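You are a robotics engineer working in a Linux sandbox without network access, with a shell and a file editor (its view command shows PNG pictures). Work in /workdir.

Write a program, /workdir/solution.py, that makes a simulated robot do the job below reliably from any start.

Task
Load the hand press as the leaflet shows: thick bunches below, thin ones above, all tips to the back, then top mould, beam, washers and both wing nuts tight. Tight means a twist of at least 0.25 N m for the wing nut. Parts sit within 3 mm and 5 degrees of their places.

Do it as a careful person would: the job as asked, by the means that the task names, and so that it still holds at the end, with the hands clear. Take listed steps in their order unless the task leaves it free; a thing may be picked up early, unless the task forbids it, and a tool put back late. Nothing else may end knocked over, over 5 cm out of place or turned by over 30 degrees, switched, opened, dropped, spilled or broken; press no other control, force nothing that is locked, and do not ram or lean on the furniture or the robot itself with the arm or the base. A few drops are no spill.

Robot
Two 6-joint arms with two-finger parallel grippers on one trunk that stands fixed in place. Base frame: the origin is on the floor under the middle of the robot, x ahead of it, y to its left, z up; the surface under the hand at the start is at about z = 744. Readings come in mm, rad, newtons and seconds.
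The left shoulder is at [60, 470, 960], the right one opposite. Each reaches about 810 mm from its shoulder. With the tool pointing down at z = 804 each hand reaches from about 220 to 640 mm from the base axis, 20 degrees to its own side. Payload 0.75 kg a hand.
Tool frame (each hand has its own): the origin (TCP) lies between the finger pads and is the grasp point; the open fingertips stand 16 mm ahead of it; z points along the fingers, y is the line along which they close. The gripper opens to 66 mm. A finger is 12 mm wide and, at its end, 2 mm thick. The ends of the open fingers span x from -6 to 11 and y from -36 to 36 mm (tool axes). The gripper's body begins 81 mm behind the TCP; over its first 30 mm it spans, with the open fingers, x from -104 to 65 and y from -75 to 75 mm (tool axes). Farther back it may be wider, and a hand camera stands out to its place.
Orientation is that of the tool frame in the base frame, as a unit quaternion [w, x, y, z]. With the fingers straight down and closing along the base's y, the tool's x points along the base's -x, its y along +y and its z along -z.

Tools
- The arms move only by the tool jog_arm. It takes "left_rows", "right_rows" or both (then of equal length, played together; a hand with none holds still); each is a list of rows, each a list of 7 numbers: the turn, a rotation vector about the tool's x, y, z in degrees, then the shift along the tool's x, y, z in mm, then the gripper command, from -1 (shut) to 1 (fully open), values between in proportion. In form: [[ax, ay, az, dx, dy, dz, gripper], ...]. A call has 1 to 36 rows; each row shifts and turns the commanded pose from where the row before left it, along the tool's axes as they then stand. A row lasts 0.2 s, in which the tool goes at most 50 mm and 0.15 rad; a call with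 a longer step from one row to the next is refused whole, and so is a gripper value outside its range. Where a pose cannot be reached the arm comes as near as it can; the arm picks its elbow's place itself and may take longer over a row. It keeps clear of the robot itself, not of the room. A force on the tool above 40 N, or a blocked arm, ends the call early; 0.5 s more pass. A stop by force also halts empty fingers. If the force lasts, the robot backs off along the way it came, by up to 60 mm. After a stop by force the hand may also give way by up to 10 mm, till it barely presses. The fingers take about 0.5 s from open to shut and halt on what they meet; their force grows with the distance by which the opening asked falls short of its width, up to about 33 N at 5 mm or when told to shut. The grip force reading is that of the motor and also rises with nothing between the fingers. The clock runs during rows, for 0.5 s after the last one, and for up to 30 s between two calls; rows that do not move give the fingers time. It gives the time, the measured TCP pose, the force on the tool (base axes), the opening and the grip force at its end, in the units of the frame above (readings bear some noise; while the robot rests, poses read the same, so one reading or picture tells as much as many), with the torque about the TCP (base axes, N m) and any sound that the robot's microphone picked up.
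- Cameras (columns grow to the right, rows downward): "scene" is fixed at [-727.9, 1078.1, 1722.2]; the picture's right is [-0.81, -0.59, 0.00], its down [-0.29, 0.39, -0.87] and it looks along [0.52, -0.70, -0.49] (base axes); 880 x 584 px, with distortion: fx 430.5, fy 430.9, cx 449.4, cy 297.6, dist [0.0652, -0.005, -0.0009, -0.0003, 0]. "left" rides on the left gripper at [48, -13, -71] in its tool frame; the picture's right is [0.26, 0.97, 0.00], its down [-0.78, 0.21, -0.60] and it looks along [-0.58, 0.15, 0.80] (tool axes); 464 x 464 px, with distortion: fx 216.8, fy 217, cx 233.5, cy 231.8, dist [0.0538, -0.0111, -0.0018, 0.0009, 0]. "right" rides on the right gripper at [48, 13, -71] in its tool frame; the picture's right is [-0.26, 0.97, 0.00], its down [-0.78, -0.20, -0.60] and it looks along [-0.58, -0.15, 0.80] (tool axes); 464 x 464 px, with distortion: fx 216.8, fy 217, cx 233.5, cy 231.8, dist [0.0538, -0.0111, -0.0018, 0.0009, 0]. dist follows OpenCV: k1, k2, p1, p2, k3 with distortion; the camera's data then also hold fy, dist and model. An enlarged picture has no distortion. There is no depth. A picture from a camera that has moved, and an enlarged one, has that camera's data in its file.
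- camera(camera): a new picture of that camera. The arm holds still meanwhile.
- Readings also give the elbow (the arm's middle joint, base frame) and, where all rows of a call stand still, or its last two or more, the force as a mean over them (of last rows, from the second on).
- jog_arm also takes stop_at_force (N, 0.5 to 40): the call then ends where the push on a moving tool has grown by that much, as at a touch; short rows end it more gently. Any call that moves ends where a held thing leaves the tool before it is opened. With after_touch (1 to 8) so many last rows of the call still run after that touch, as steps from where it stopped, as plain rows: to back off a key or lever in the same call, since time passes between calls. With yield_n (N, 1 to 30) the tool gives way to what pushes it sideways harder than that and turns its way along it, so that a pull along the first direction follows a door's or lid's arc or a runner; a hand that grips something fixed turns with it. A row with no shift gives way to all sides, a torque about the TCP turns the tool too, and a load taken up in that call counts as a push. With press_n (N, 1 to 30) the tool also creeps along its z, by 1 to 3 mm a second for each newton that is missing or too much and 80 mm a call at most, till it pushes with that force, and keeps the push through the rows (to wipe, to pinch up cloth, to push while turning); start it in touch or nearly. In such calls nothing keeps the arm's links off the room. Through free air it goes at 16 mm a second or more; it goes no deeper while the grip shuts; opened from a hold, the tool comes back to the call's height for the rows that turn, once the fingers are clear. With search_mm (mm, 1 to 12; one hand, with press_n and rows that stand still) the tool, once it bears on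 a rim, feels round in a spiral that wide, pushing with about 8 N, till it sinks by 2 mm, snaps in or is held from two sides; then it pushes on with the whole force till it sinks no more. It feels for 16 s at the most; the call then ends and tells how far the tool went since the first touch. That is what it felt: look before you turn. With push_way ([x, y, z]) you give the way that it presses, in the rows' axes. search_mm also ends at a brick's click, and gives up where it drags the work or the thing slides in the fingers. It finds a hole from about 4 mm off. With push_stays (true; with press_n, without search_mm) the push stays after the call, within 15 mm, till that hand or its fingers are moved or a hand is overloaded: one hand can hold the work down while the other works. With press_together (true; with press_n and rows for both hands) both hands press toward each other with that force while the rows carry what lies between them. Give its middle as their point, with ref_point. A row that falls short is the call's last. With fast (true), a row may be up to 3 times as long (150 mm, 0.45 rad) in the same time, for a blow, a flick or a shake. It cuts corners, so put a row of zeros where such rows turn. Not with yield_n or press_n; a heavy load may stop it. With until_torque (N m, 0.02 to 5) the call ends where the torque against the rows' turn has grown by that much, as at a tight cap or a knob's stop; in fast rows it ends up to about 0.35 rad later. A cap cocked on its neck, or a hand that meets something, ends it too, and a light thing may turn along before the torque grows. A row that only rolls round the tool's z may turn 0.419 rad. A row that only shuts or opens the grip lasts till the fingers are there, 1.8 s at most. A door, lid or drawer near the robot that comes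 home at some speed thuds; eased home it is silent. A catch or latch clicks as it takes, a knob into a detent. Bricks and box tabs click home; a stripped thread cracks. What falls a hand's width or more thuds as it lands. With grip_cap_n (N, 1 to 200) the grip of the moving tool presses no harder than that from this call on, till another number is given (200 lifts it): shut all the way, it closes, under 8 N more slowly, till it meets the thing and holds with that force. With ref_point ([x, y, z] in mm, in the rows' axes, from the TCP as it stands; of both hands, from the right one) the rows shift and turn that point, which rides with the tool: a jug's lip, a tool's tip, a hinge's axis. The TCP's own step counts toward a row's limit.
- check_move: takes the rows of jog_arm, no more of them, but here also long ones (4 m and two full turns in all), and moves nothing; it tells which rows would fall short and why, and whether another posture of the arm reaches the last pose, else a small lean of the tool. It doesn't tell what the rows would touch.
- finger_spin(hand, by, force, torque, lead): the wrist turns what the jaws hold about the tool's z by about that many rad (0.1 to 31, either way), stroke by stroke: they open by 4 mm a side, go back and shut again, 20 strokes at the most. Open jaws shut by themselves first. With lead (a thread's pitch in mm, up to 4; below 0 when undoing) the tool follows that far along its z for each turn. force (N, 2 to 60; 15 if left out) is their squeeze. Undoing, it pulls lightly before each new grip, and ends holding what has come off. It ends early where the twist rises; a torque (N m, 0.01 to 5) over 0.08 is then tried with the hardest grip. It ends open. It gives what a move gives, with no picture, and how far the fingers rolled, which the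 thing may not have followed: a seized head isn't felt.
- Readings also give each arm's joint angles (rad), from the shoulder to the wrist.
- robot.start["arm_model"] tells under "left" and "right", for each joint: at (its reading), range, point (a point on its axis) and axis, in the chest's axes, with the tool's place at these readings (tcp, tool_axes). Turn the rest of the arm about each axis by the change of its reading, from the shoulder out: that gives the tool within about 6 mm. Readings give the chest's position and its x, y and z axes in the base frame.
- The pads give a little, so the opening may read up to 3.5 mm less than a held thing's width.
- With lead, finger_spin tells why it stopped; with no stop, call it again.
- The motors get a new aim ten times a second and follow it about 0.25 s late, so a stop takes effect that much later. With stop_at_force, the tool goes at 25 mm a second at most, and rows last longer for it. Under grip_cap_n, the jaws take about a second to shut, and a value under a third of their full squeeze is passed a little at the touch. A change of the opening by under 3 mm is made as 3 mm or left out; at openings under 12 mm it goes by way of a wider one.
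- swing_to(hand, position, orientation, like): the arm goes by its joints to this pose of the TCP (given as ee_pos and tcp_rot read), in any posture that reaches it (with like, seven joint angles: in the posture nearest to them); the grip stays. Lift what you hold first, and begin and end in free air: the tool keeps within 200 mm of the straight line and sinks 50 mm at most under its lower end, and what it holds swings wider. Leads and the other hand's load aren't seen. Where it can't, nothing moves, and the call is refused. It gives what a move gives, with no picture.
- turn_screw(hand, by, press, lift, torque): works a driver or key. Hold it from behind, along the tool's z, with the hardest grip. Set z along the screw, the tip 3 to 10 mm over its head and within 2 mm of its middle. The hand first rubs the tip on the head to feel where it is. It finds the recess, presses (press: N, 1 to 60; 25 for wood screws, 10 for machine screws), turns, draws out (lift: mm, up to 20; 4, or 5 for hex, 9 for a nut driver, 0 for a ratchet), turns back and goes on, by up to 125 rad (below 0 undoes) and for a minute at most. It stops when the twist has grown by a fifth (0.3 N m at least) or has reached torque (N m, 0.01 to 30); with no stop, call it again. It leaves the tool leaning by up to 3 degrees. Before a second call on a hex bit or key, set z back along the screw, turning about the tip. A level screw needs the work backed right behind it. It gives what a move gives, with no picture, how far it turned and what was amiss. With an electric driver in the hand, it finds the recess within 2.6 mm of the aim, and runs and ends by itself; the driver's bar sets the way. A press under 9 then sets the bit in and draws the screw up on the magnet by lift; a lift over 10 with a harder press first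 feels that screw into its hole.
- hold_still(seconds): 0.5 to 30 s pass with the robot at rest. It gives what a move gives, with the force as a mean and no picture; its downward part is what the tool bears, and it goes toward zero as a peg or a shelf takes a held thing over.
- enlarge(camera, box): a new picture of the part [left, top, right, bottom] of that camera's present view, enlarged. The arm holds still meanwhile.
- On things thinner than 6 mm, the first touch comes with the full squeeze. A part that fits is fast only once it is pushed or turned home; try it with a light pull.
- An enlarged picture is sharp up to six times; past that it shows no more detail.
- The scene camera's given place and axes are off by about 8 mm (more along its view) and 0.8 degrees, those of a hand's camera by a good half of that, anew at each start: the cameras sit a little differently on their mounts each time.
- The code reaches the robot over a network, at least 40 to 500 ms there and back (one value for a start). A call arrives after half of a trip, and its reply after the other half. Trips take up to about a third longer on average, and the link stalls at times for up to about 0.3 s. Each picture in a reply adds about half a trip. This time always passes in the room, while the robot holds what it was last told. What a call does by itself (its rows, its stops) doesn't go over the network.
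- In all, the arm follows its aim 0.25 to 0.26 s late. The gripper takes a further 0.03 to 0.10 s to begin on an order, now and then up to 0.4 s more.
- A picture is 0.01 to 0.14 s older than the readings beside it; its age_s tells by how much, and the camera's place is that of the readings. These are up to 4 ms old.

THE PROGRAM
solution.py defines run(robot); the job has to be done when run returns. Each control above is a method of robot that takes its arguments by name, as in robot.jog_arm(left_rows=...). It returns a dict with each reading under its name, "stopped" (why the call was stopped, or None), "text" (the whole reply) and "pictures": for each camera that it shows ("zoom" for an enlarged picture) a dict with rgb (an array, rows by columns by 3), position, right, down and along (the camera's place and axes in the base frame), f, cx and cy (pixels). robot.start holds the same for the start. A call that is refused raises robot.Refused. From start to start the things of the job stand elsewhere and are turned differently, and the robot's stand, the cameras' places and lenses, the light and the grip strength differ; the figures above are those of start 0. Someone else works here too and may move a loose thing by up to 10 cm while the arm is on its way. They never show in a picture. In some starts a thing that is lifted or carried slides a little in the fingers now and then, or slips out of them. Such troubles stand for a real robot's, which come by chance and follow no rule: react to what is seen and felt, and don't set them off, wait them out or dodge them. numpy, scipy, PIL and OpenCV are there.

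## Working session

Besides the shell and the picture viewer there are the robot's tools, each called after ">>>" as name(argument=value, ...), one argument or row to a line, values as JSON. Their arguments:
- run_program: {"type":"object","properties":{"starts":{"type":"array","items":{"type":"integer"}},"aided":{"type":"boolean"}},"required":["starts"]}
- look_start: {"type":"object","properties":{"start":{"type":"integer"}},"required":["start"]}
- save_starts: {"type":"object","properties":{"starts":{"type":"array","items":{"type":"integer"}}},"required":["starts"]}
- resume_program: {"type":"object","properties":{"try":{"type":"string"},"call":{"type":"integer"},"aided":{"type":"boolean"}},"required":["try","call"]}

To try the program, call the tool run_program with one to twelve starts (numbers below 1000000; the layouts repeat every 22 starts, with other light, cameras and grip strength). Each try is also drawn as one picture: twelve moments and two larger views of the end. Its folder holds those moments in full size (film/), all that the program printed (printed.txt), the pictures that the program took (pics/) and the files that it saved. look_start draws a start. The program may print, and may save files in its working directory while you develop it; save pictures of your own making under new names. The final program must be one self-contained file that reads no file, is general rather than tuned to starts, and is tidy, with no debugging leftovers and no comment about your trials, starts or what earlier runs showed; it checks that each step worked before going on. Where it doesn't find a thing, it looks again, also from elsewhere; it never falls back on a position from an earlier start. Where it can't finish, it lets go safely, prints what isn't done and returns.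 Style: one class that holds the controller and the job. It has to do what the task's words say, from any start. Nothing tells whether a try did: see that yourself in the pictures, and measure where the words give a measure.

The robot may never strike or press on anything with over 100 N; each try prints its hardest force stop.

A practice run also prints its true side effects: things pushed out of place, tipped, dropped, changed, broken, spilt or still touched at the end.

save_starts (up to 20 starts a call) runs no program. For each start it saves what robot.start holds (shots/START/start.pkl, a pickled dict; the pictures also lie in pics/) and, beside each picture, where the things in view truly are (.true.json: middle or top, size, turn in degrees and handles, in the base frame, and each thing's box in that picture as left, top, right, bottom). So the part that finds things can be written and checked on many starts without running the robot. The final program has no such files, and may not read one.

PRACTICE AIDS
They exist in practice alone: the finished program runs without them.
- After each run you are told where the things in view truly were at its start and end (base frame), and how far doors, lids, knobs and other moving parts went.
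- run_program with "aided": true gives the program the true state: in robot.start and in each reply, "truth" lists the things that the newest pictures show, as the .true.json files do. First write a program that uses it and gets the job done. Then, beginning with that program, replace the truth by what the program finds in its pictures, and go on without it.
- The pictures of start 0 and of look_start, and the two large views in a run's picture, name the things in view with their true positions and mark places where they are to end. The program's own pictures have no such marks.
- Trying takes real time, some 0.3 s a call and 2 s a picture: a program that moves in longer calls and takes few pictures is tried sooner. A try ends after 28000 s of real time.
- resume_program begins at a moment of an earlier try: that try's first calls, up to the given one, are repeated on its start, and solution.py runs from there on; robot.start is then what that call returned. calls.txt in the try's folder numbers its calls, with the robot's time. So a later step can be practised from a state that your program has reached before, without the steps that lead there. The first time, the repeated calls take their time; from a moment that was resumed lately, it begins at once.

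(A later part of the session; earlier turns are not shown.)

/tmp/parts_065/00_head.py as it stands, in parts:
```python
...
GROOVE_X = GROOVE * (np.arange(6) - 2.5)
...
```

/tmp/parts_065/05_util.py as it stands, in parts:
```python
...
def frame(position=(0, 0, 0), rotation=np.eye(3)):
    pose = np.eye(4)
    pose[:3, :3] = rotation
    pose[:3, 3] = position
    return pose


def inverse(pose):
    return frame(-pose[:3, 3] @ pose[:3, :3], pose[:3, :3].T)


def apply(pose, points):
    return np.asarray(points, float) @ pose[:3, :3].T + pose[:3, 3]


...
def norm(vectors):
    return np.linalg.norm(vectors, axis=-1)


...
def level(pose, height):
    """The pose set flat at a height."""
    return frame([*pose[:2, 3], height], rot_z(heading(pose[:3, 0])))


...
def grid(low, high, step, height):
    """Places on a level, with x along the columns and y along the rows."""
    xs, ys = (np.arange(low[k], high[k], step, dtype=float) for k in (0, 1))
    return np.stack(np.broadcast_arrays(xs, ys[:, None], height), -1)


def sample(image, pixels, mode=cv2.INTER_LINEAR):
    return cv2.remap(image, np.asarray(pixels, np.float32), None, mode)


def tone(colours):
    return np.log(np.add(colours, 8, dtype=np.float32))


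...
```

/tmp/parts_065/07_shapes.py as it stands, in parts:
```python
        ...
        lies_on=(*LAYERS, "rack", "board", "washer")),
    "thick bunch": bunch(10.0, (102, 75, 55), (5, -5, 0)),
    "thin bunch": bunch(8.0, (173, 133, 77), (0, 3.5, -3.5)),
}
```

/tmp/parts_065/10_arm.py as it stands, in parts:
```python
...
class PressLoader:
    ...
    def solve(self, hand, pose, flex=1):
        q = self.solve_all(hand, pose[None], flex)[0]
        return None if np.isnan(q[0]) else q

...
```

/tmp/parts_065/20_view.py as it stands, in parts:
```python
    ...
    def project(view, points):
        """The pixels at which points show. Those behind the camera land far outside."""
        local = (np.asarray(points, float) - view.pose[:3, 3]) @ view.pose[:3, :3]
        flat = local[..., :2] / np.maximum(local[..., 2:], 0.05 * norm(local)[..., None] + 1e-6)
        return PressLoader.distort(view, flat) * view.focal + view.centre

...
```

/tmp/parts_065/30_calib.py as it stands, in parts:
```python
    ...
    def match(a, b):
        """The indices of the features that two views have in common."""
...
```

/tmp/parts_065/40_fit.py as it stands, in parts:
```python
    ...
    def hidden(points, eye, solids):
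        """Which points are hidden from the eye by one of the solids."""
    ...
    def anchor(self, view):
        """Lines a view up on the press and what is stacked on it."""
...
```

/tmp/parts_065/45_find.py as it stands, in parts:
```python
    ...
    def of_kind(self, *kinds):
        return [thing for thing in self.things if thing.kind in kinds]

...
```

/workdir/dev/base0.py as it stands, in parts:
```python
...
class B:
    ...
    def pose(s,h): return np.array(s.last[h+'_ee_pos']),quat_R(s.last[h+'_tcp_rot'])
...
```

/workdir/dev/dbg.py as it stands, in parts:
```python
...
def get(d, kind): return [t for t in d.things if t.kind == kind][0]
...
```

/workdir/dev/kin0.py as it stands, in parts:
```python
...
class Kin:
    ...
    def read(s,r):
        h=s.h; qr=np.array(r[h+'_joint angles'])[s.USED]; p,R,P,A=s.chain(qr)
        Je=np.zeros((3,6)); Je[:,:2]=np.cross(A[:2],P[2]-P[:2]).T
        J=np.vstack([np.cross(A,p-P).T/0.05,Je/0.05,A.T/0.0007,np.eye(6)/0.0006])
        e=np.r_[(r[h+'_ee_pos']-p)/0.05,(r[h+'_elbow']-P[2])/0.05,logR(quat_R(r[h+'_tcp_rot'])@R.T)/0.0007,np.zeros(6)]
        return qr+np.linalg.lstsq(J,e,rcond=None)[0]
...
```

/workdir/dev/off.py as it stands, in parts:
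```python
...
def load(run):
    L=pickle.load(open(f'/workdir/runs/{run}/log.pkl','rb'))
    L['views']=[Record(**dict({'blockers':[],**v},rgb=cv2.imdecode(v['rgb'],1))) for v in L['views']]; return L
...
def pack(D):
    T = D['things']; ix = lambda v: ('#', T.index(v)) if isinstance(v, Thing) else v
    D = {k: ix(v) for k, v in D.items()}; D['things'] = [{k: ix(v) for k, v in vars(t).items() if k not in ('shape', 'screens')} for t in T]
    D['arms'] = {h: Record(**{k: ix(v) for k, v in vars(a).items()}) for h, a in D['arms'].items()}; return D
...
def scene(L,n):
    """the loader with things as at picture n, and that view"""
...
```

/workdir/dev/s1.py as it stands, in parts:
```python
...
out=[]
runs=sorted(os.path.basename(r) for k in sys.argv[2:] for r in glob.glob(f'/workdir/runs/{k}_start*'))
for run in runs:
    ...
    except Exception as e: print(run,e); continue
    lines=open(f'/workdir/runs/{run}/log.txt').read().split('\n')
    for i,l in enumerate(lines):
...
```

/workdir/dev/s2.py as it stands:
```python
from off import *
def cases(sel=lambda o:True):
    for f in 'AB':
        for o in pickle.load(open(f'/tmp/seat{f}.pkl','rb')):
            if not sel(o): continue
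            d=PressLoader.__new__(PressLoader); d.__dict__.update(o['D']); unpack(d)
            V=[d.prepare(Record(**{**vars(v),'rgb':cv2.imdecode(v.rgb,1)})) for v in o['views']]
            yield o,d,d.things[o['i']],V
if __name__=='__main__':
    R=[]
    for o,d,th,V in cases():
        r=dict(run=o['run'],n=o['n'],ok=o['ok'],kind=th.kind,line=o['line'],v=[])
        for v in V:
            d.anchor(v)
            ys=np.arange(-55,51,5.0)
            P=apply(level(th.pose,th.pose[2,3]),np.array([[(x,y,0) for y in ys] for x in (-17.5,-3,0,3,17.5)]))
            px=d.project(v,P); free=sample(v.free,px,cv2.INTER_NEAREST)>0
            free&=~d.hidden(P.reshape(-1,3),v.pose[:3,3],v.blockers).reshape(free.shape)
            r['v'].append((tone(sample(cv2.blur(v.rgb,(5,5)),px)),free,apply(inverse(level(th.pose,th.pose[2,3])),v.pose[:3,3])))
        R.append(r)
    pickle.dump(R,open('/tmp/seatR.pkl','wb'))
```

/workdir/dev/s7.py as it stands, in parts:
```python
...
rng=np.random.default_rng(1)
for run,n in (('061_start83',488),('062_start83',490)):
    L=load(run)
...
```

View /tmp/a.png

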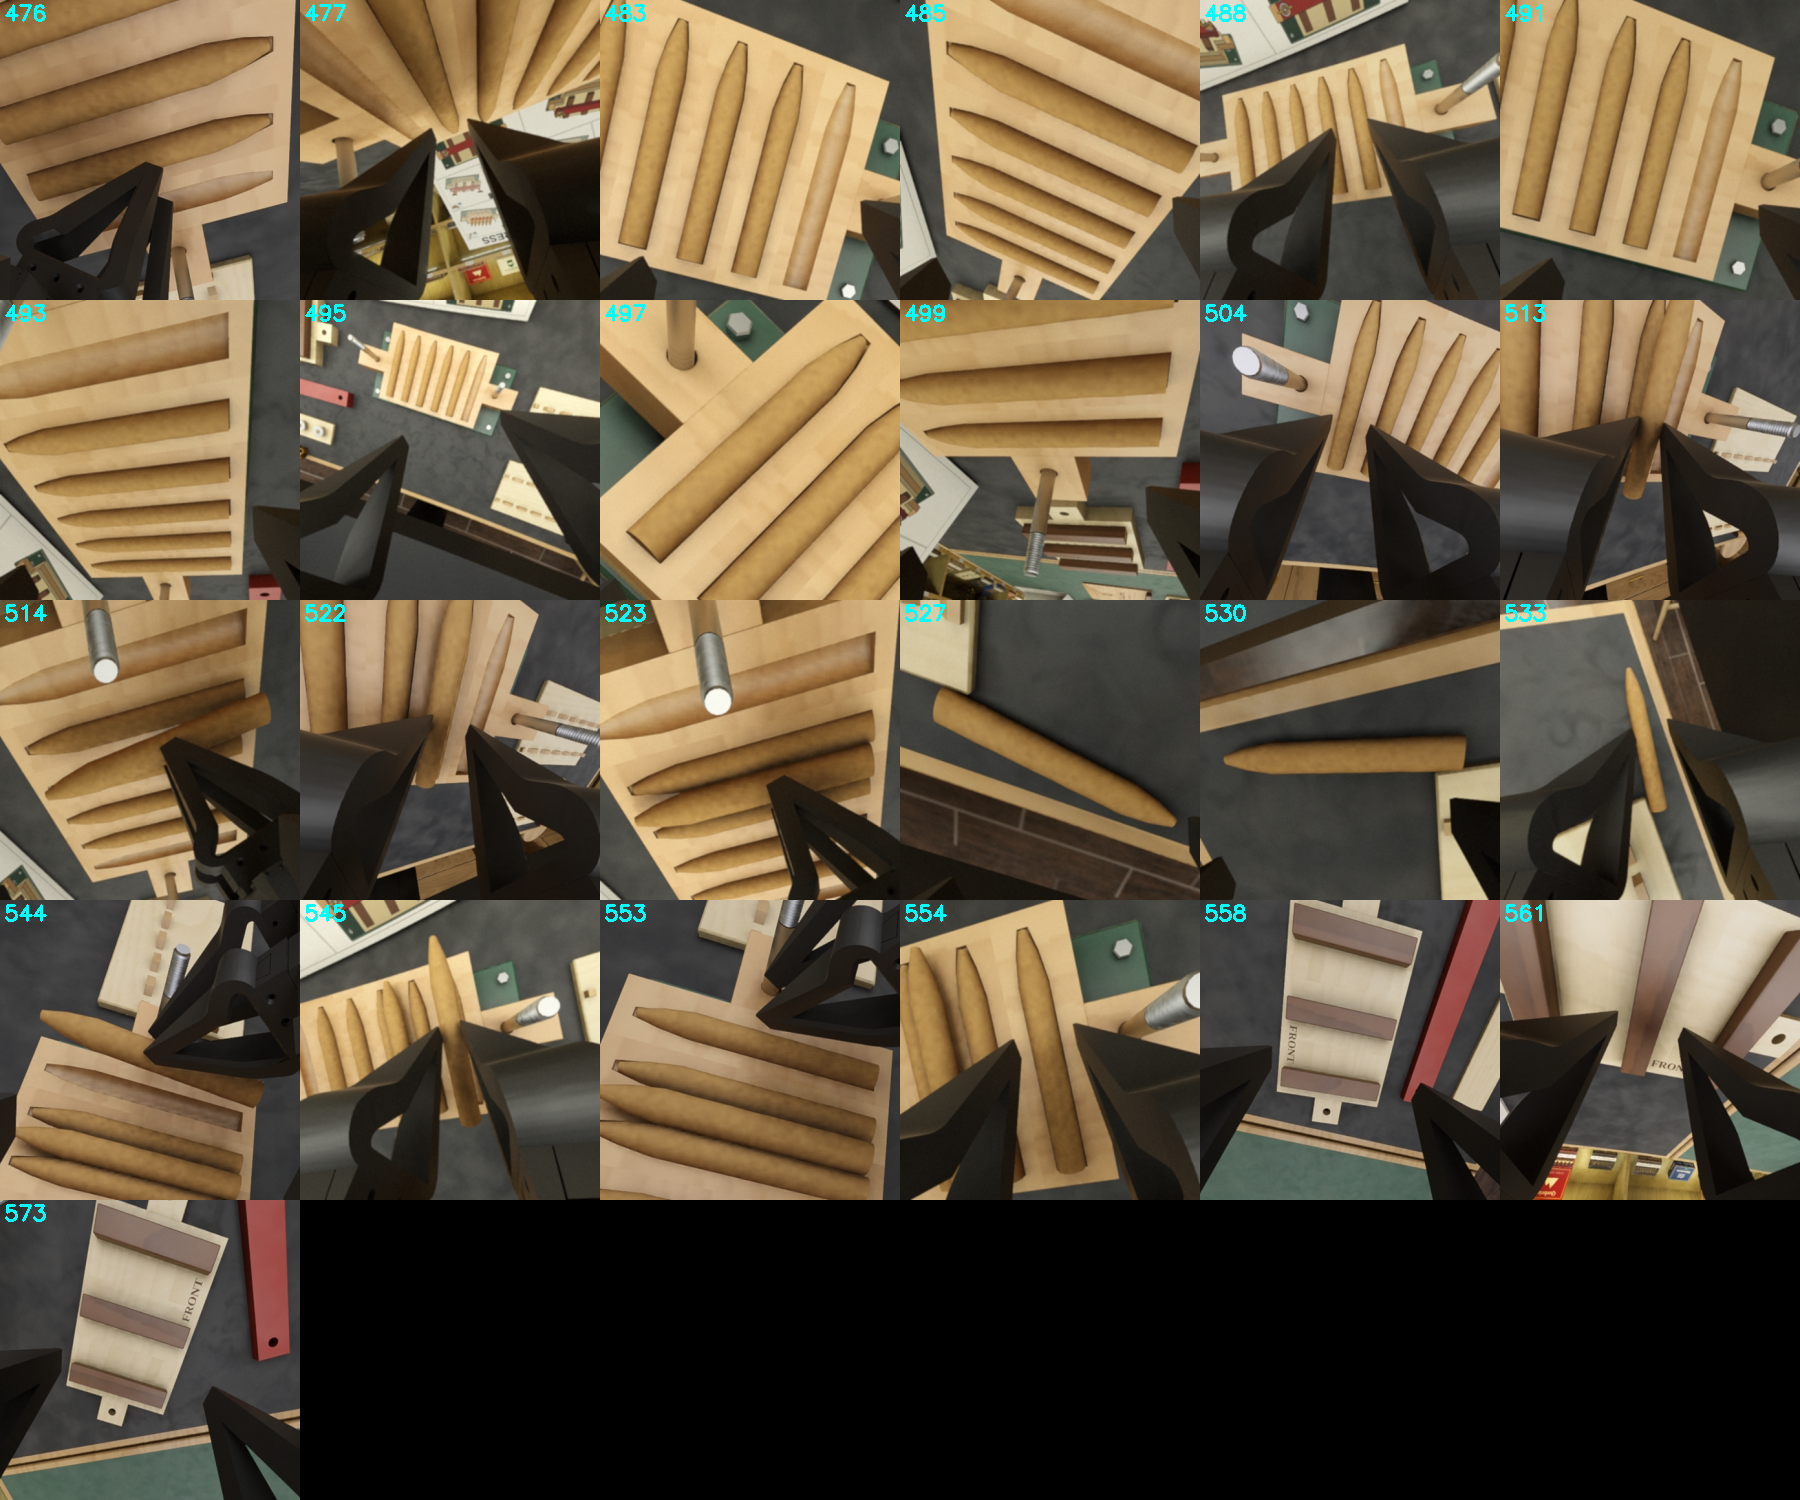

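View /tmp/b.png

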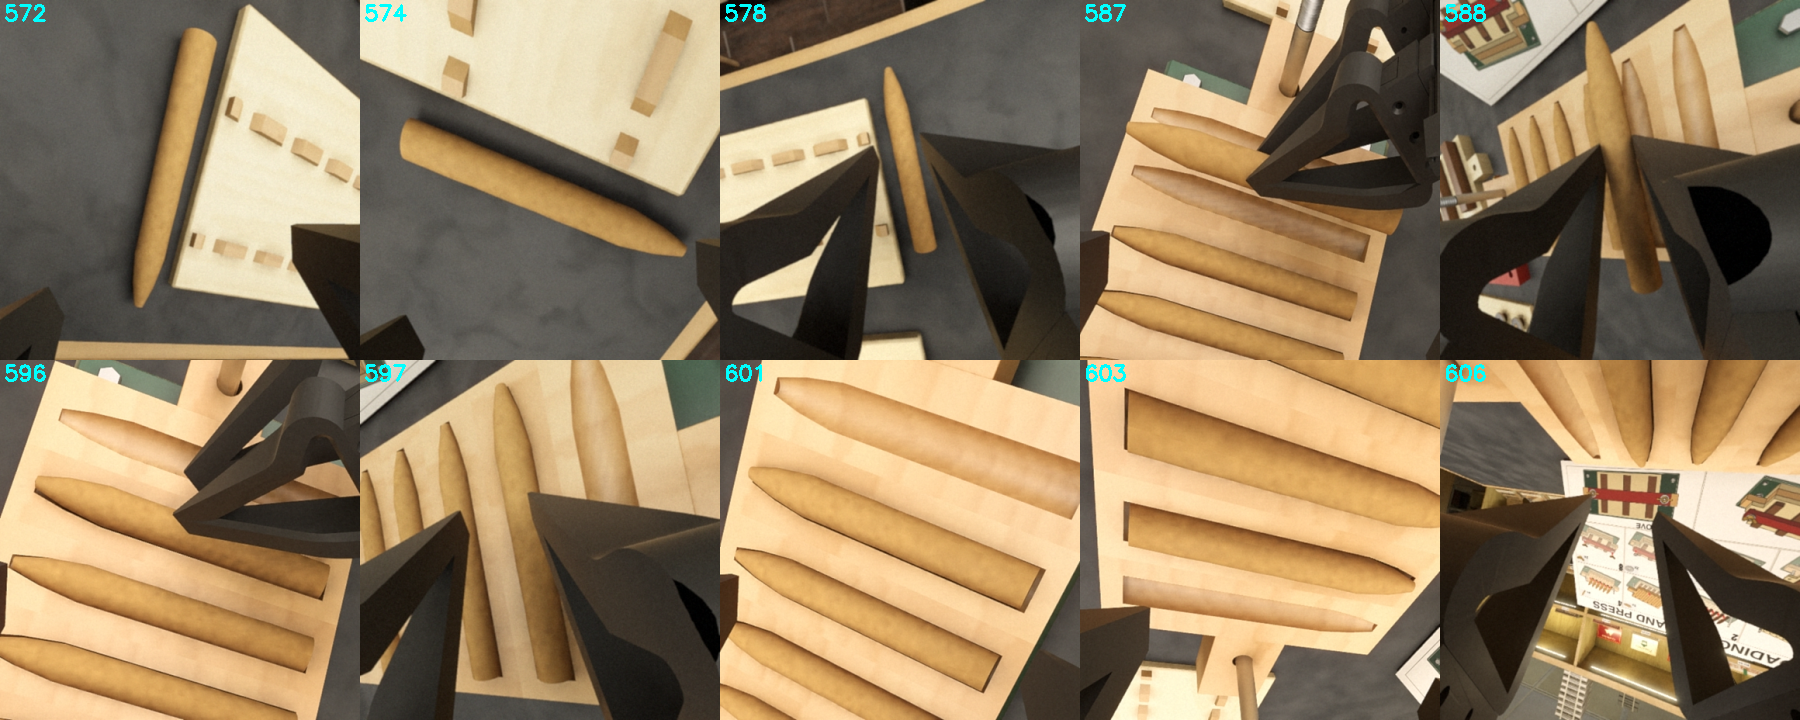

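```bash
cd /workdir/dev; cat > s8.py <<'E'
from off import *
import re
out=[]
runs=sorted(os.path.basename(r) for k in sys.argv[2:] for r in glob.glob(f'/workdir/runs/{k}_start*'))
for run in runs:
    lines=open(f'/workdir/runs/{run}/log.txt').read().split('\n'); L=None; after=False
    for i,l in enumerate(lines):
        if 'MARK' in l: after=False
        if 'SEAT thi' in l: after=True
        m=re.match(r'\[\s*(\d+).*inspect (thi\w+ bunch)',l)
        if not (m and after): continue
        L=L or load(run); n=int(m[1])
        k=sum(1 for x in lines[:i] if 'MARK' in x)-1
        if run[:3] in ('062','064'): L['marks']=load('061_start83')['marks']; k=9
        d,v2=scene(L,n); _,v1=scene(L,max(v.n for v in L['views'] if v.n<n))
        g=k if k<6 else k-7; goal=d.press.pose@frame((GROOVE_X[g],0,35.5 if k<6 else 61.5))
        th=min(d.of_kind(m[2]),key=lambda t:norm(t.pose[:3,3]-goal[:3,3]))
        fit=[f for f in L['fits'] if f[0][-1]==n][0][2]
        for v in (v1,v2):
            del v.light; v.rgb=cv2.imencode('.png',v.rgb)[1]; del v.free
        out.append(dict(run=run,n=n,g=g,goal=goal,fit=fit,line=l,D=pack({k:v for k,v in vars(d).items() if k!='reading'}),views=[v1,v2],i=d.things.index(th)))
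pickle.dump(out,open(sys.argv[1],'wb')); print(len(out))
E
./py s8.py /tmp/inspA.pkl 046 049 051 052 & ./py s8.py /tmp/inspB.pkl 056 061 062 063 064; wait
sed -i "s/def cases(sel=lambda o:True):/def cases(sel=lambda o:True,name='seat'):/; s#/tmp/seat{f}.pkl#/tmp/{name}{f}.pkl#" s2.py
cat > s9.py <<'E'
from s2 import *
T={'thin bunch':[],'thick bunch':[]}
for o,d,th,V in cases(name='insp'):
    ims=[]
    for v in V:
        d.anchor(v)
        P=apply(o['goal'],grid((-52,-80),(52,80),1.0,0)); im=sample(v.rgb,d.project(v,P))[::-1,:,::-1].copy(); ims.append(im)
    im=np.hstack(ims); cv2.putText(im,f"{o['run'][9:]}:{o['n']}",(2,12),0,.42,(255,0,0),1); T[th.kind].append(im)
I=T['thin bunch']+T['thick bunch']
while len(I)%9: I.append(0*I[0])
cv2.imwrite('/tmp/a.png',np.vstack([np.hstack(I[k:k+9]) for k in range(0,len(I),9)]))
E
./py s9.py; grep -n '"press"\|"middle mould"' -A7 parts/07_shapes.py | cut -c1-135 | head -30; grep -n "def grid" -A5 parts/05_util.py;  grep -n "def level" -A6 parts/05_util.py
```

```text
55
42
187:                 lies_on=("rack", "board", "press", "middle mould"))
188-
189-
190-MAT, PALE, ORANGE = (75, 73, 71), (230, 218, 180), (220, 175, 125)
191-BROWN, RED, GREEN, WHITE = (130, 88, 68), (175, 60, 58), (58, 90, 72), (215, 212, 208)
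192-WING = [(9, 2), (16, 4.2), (25, 14.5), (24.8, 20), (21.5, 24), (15.5, 23.3), (8, 12)]
193-ON_EDGE = turns(X, (27.8, -27.8)) @ frame(-10 * Z)
194-ACROSS = [frame(((foot + tip) / 2, 0, 8), rot_z((foot - tip) / 120))
--
213:    "press": shape(
214-        [rectangle(0, 111, 75, 36, 24), grooves(10.75, 36),
215-         *(flanks(x, np.arange(40, 101, 5), 5) for x in ROD_X), *(circle(x, 4, ROD_TOP, 3, 20) for x in ROD_X)],
216-        [box(0, 162, 85, 12), box(0, 111, 75, 36),
217-         *(lathe(x, [(0, 5), (ROD_TOP - 3, 5), (ROD_TOP, 4)]) for x in ROD_X)],
218-        patches=[(0, 162, 85, GREEN), (0, 111, 75, PALE)]),
219:    "middle mould": shape(
220-        [eared_board(172, 26), holes(26), grooves(8.7, 26)], [box(0, 111, 75, 26), box(0, 172, 20, 26)],
221-        holds=pinches((90, -90), 18, (19, 23), 17.2, 32, sink=10)
222-        + [hold for x in GROOVE_X[1:5]
223-           for hold in pinches((90, -90), 18, (19, 23), 52.2, OPEN, (x, 0), abs(x) / 2, 10)],
224-        holes=ROD_X, weight=4.7, squeeze=200, patches=[(0, 172, 20, ORANGE), (0, 111, 75, ORANGE)]),
225-    "top mould": shape(
226-        [eared_board(150, 18), holes(18), *(rectangle(x, 12.7, 67.5, 34, 16) for x in RIB_X)],
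117:def grid(low, high, step, height):
118-    """Places on a level, with x along the columns and y along the rows."""
119-    xs, ys = (np.arange(low[k], high[k], step, dtype=float) for k in (0, 1))
120-    return np.stack(np.broadcast_arrays(xs, ys[:, None], height), -1)
121-
122-
88:def level(pose, height):
89-    """The pose set flat at a height."""
90-    return frame([*pose[:2, 3], height], rot_z(heading(pose[:3, 0])))
91-
92-
93-def slanted(tools, angle):
94-    """Poses of the tool, turned about the upright through its fingertips."""
```

View /tmp/a.png

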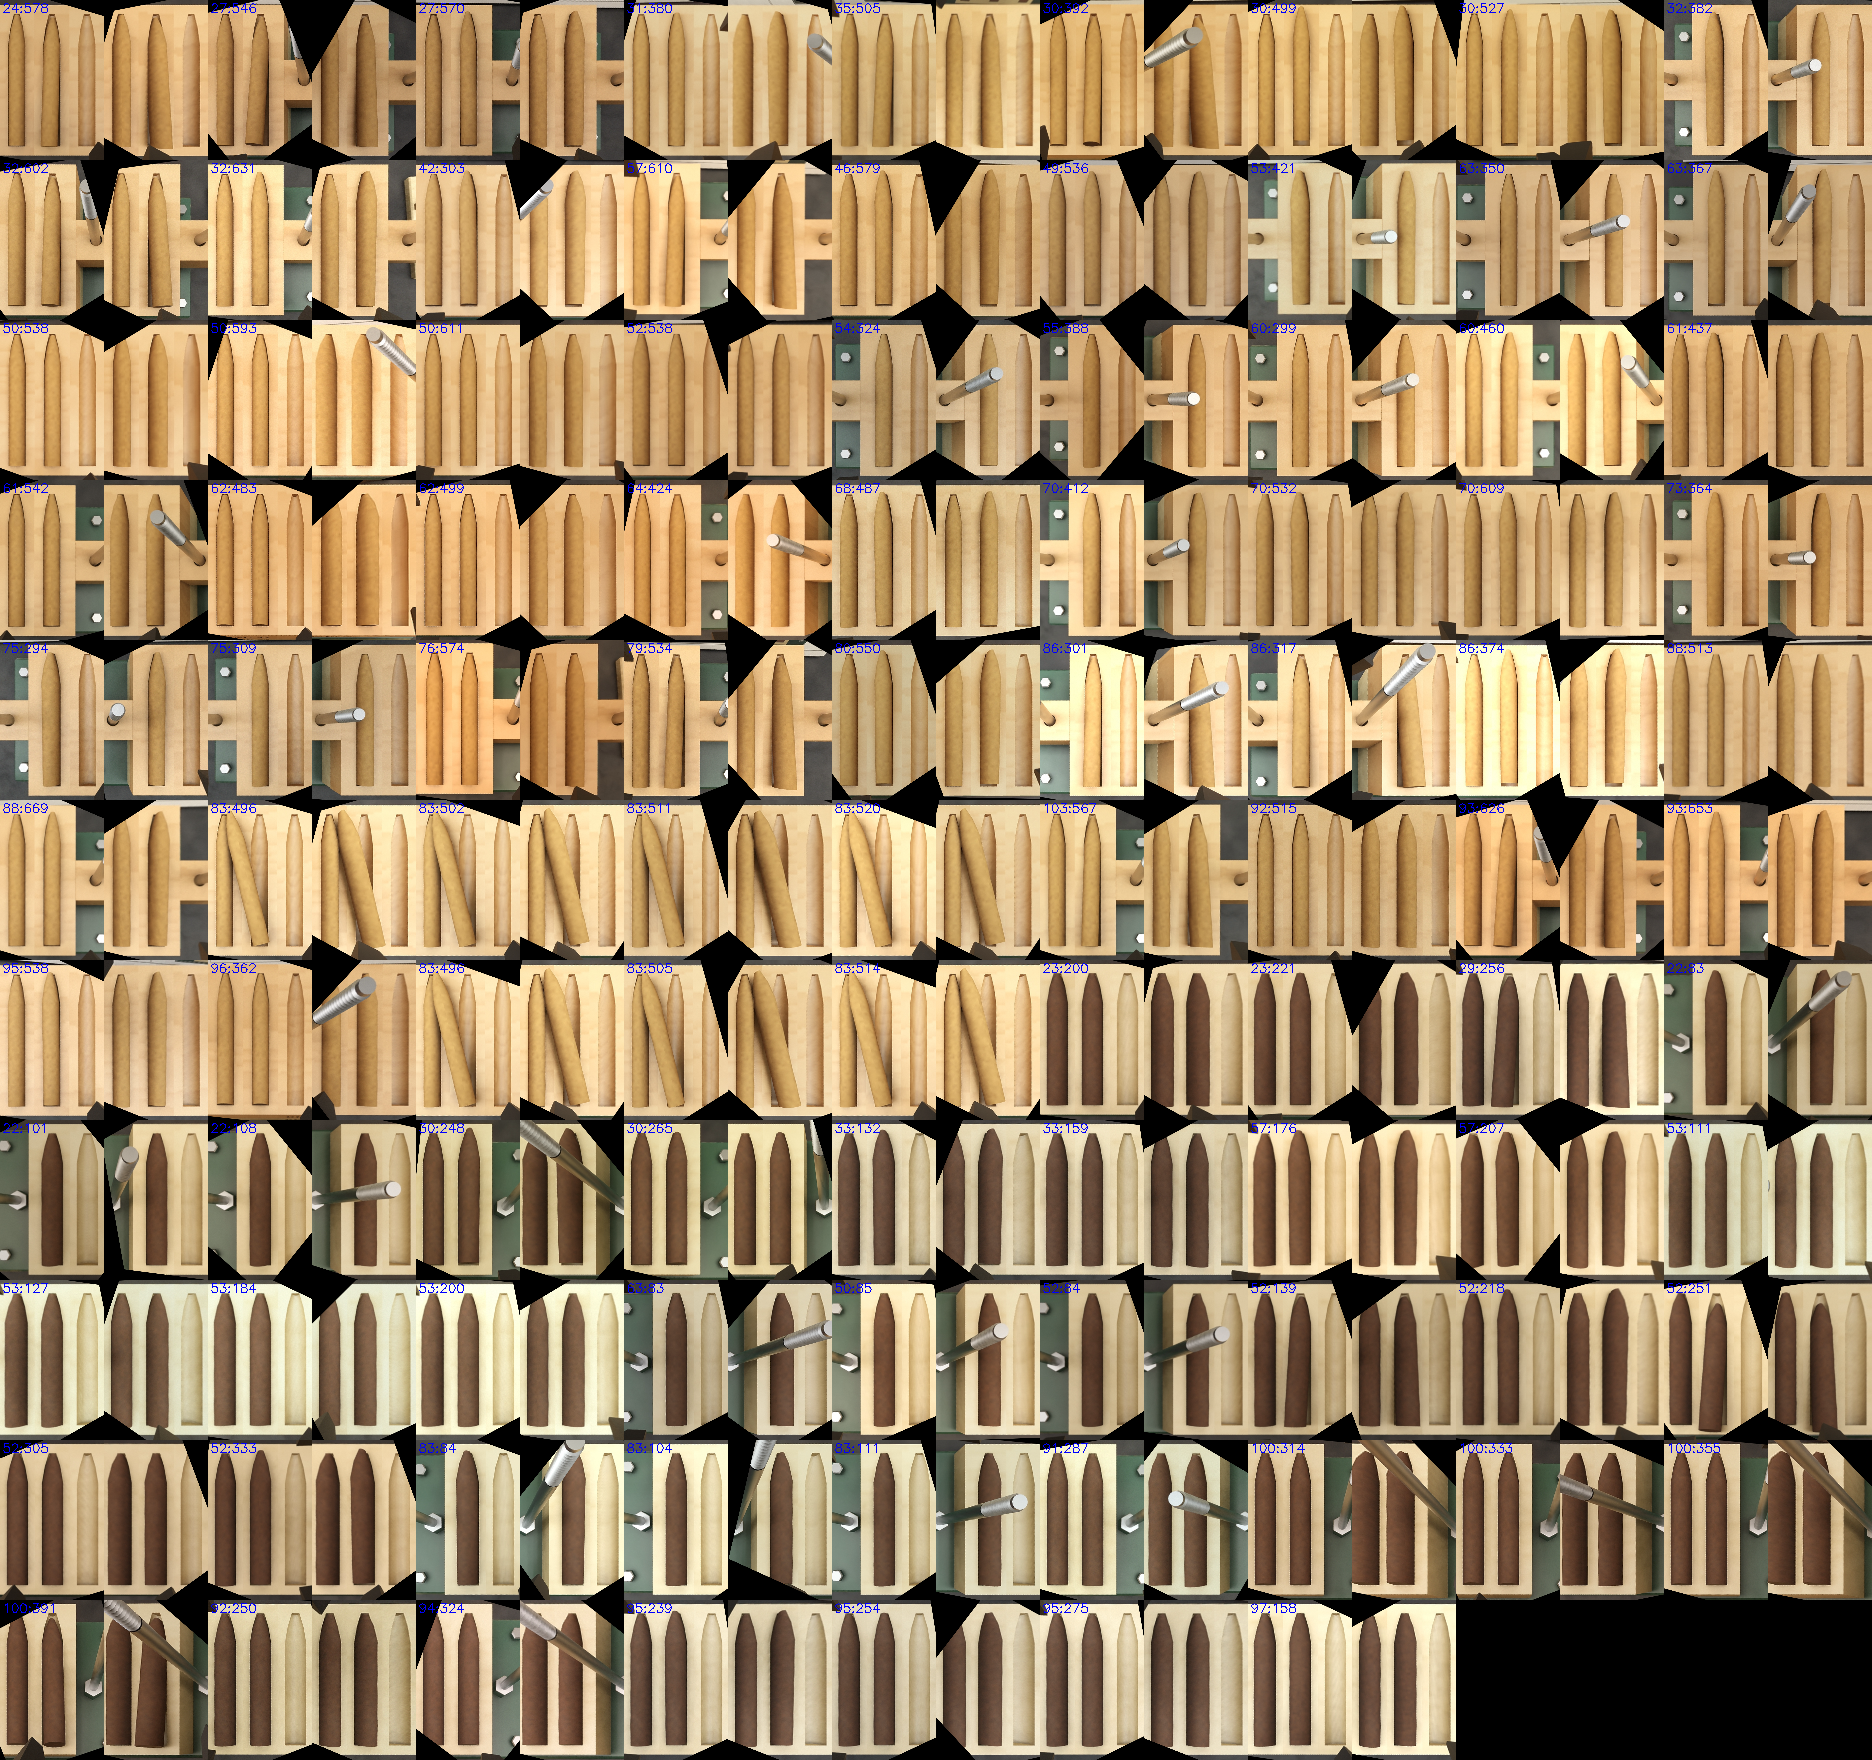

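```bash
cd /workdir/dev; cat > s10.py <<'E'
from s2 import *
def feats(d,th,pose,V):
    out=[]
    for v in V:
        P=apply(pose,np.array([[(x,y,0) for y in np.arange(-54,51,3.0)[:32+3]] for x in (-17,-3,0,3,17)]))
        px=d.project(v,P); free=sample(v.free,px,cv2.INTER_NEAREST)>0
        free&=~d.hidden(P.reshape(-1,3),v.pose[:3,3],v.blockers).reshape(free.shape)
        out.append((tone(sample(cv2.blur(v.rgb,(5,5)),px)),free))
    return out
R=[]
for name in ('insp','seat'):
  for o,d,th,V in cases(name=name):
    for v in V: d.anchor(v)
    goal=o.get('goal',level(th.pose,th.pose[2,3])); x=apply(inverse(d.press.pose),goal[:3,3])[0]
    askew=o['run'].endswith('83') and (o['run'][:3]!='061' or o['n']==488)
    R.append((name,o['run'],o['n'],th.kind,'askew' if askew else 'full',feats(d,th,goal,V)))
    if x<80: R.append((name,o['run'],o['n'],th.kind,'empty',feats(d,th,goal@frame(35*X),V)))
    if x>-80 and not askew: R.append((name,o['run'],o['n'],th.kind,'ridge',feats(d,th,goal@frame((-17.5,0,9)),V)))
pickle.dump(R,open('/tmp/cover.pkl','wb'))
E
./py s10.py; cat > s11.py <<'E'
import pickle,numpy as np,warnings; warnings.simplefilter('ignore')
np.set_printoptions(precision=2,suppress=True,linewidth=220)
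R=pickle.load(open('/tmp/cover.pkl','rb'))
for kind in ('thin bunch','thick bunch'):
    D={c:np.vstack([(T[1:4].mean(0)-T[4])[F.all(0)] for r in R if r[0]=='insp' and r[3]==kind and r[4]==c for T,F in r[5][:1]]) for c in ('full','empty')}
    m={c:np.median(D[c],0) for c in D}
    def cov(x):
        x=x-np.median(x,0)
        for _ in range(4): C=np.cov(x.T); x=x[np.sum(x@np.linalg.inv(C)*x,1)<12]
        return C
    w=np.linalg.solve(cov(D['full'])+cov(D['empty']),m['full']-m['empty']); w/=w@m['full']; print(kind,m,w,w@m['empty'])
    for w in (w,np.array([-1,2,-1.]),np.array([-2.5,3.3,-1.]),np.array([0,-1,0.])):
        w=w/(w@m['full']); print('  w',w)
        def cover(f):
            S=[]
            for T,F in f:
                t=np.where(F,T@w,np.nan); s=t[1:4].mean(0)-np.nanmedian(t[[0,4]])
                S.append(np.nanmedian(s.reshape(5,-1),1))
            return np.nanmin(np.nanmax(S,0))
        for name in ('insp','seat'):
            print('    ',name,*[f"{c} {np.nanpercentile([cover(r[5]) for r in R if r[0]==name and r[3]==kind and r[4]==c] or [9],[0,1,50,99,100])}" for c in ('full','empty','askew','ridge')])
E
./py s11.py
```

```text
thin bunch {'full': array([-0.15, -0.24, -0.47], dtype=float32), 'empty': array([-0.11, -0.16, -0.21], dtype=float32)} [-8.95 15.74 -7.17] -0.06003500634718573
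  w [-8.95 15.74 -7.17]
     insp full [0.25 0.28 0.97 1.2  1.22] empty [-0.47 -0.39 -0.12  0.11  0.13] askew [-0.12 -0.12 -0.09 -0.01 -0.01] ridge [-1.21 -1.18 -0.99 -0.45 -0.41]
     seat full [0.09 0.44 0.88 1.19 1.28] empty [-0.83 -0.44 -0.16  0.06  0.24] askew [-0.1 -0.1 -0.1 -0.1 -0.1] ridge [-1.24 -1.2  -0.9  -0.55 -0.33]
  w [-6.76 13.52 -6.76]
     insp full [0.46 0.5  0.97 1.22 1.25] empty [-0.35 -0.28 -0.09  0.19  0.23] askew [-0.08 -0.08 -0.03  0.05  0.05] ridge [-1.22 -1.19 -0.98 -0.39 -0.34]
     seat full [-0.28  0.33  0.87  1.21  1.33] empty [-0.63 -0.48 -0.14  0.11  0.3 ] askew [-0.04 -0.04 -0.04 -0.04 -0.04] ridge [-1.32 -1.24 -0.89 -0.52 -0.14]
  w [-36.52  48.2  -14.61]
     insp full [-2.07 -1.61  0.92  1.25  1.25] empty [-2.19 -1.9  -0.8  -0.6  -0.59] askew [-1.01 -1.   -0.92 -0.82 -0.82] ridge [-1.65 -1.62 -1.21  0.48  0.53]
     seat full [-2.8  -0.37  0.54  1.16  1.34] empty [-3.75 -2.17 -1.12 -0.44 -0.37] askew [-0.63 -0.63 -0.63 -0.63 -0.63] ridge [-2.39 -2.17 -1.38 -0.69 -0.31]
  w [ 0.   -4.21  0.  ]
     insp full [0.79 0.79 1.27 1.7  1.74] empty [0.54 0.54 0.73 1.06 1.07] askew [0.74 0.75 0.82 1.34 1.34] ridge [-0.89 -0.88 -0.43  0.79  0.81]
     seat full [0.11 0.49 1.14 1.77 2.08] empty [-0.69 -0.19  0.56  0.93  1.06] askew [0.26 0.26 0.26 0.26 0.26] ridge [-2.46 -1.69 -0.69  0.8   0.95]
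thick bunch {'full': array([-0.71, -0.95, -1.01], dtype=float32), 'empty': array([-0.09, -0.12, -0.16], dtype=float32)} [ 1.39 -2.27  0.16] 0.11403673279241969
  w [ 1.39 -2.27  0.16]
     insp full [0.92 0.93 1.01 1.14 1.15] empty [0.06 0.06 0.13 0.18 0.18] askew [9. 9. 9. 9. 9.] ridge [-1.05 -1.03 -0.7   0.22  0.23]
     seat full [0.26 0.77 1.02 1.16 1.23] empty [-0.06 -0.03  0.07  0.17  0.19] askew [9. 9. 9. 9. 9.] ridge [-1.2  -1.13 -0.6  -0.03  0.3 ]
  w [  6.05 -12.11   6.05]
     insp full [0.71 0.72 0.99 1.28 1.28] empty [-0.17 -0.17 -0.08 -0.    0.  ] askew [9. 9. 9. 9. 9.] ridge [-1.25 -1.24 -0.84 -0.03 -0.01]
     seat full [0.5  0.77 1.1  1.43 1.48] empty [-0.59 -0.44 -0.18  0.08  0.15] askew [9. 9. 9. 9. 9.] ridge [-1.53 -1.49 -0.93 -0.33 -0.2 ]
  w [  7.7  -10.16   3.08]
     insp full [0.85 0.87 1.   1.17 1.17] empty [-0.07 -0.06 -0.01  0.19  0.21] askew [9. 9. 9. 9. 9.] ridge [-1.21 -1.2  -0.97 -0.21 -0.2 ]
     seat full [-0.14  0.55  0.85  1.19  1.46] empty [-0.57 -0.44 -0.07  0.23  0.38] askew [9. 9. 9. 9. 9.] ridge [-1.61 -1.45 -1.   -0.5  -0.45]
  w [ 0.   -1.06  0.  ]
     insp full [0.86 0.88 1.02 1.15 1.17] empty [0.07 0.07 0.13 0.17 0.18] askew [9. 9. 9. 9. 9.] ridge [-1.05 -1.03 -0.61  0.33  0.34]
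     seat full [0.43 0.78 1.02 1.17 1.29] empty [-0.09 -0.04  0.07  0.19  0.2 ] askew [9. 9. 9. 9. 9.] ridge [-1.26 -1.16 -0.52  0.08  0.47]
```

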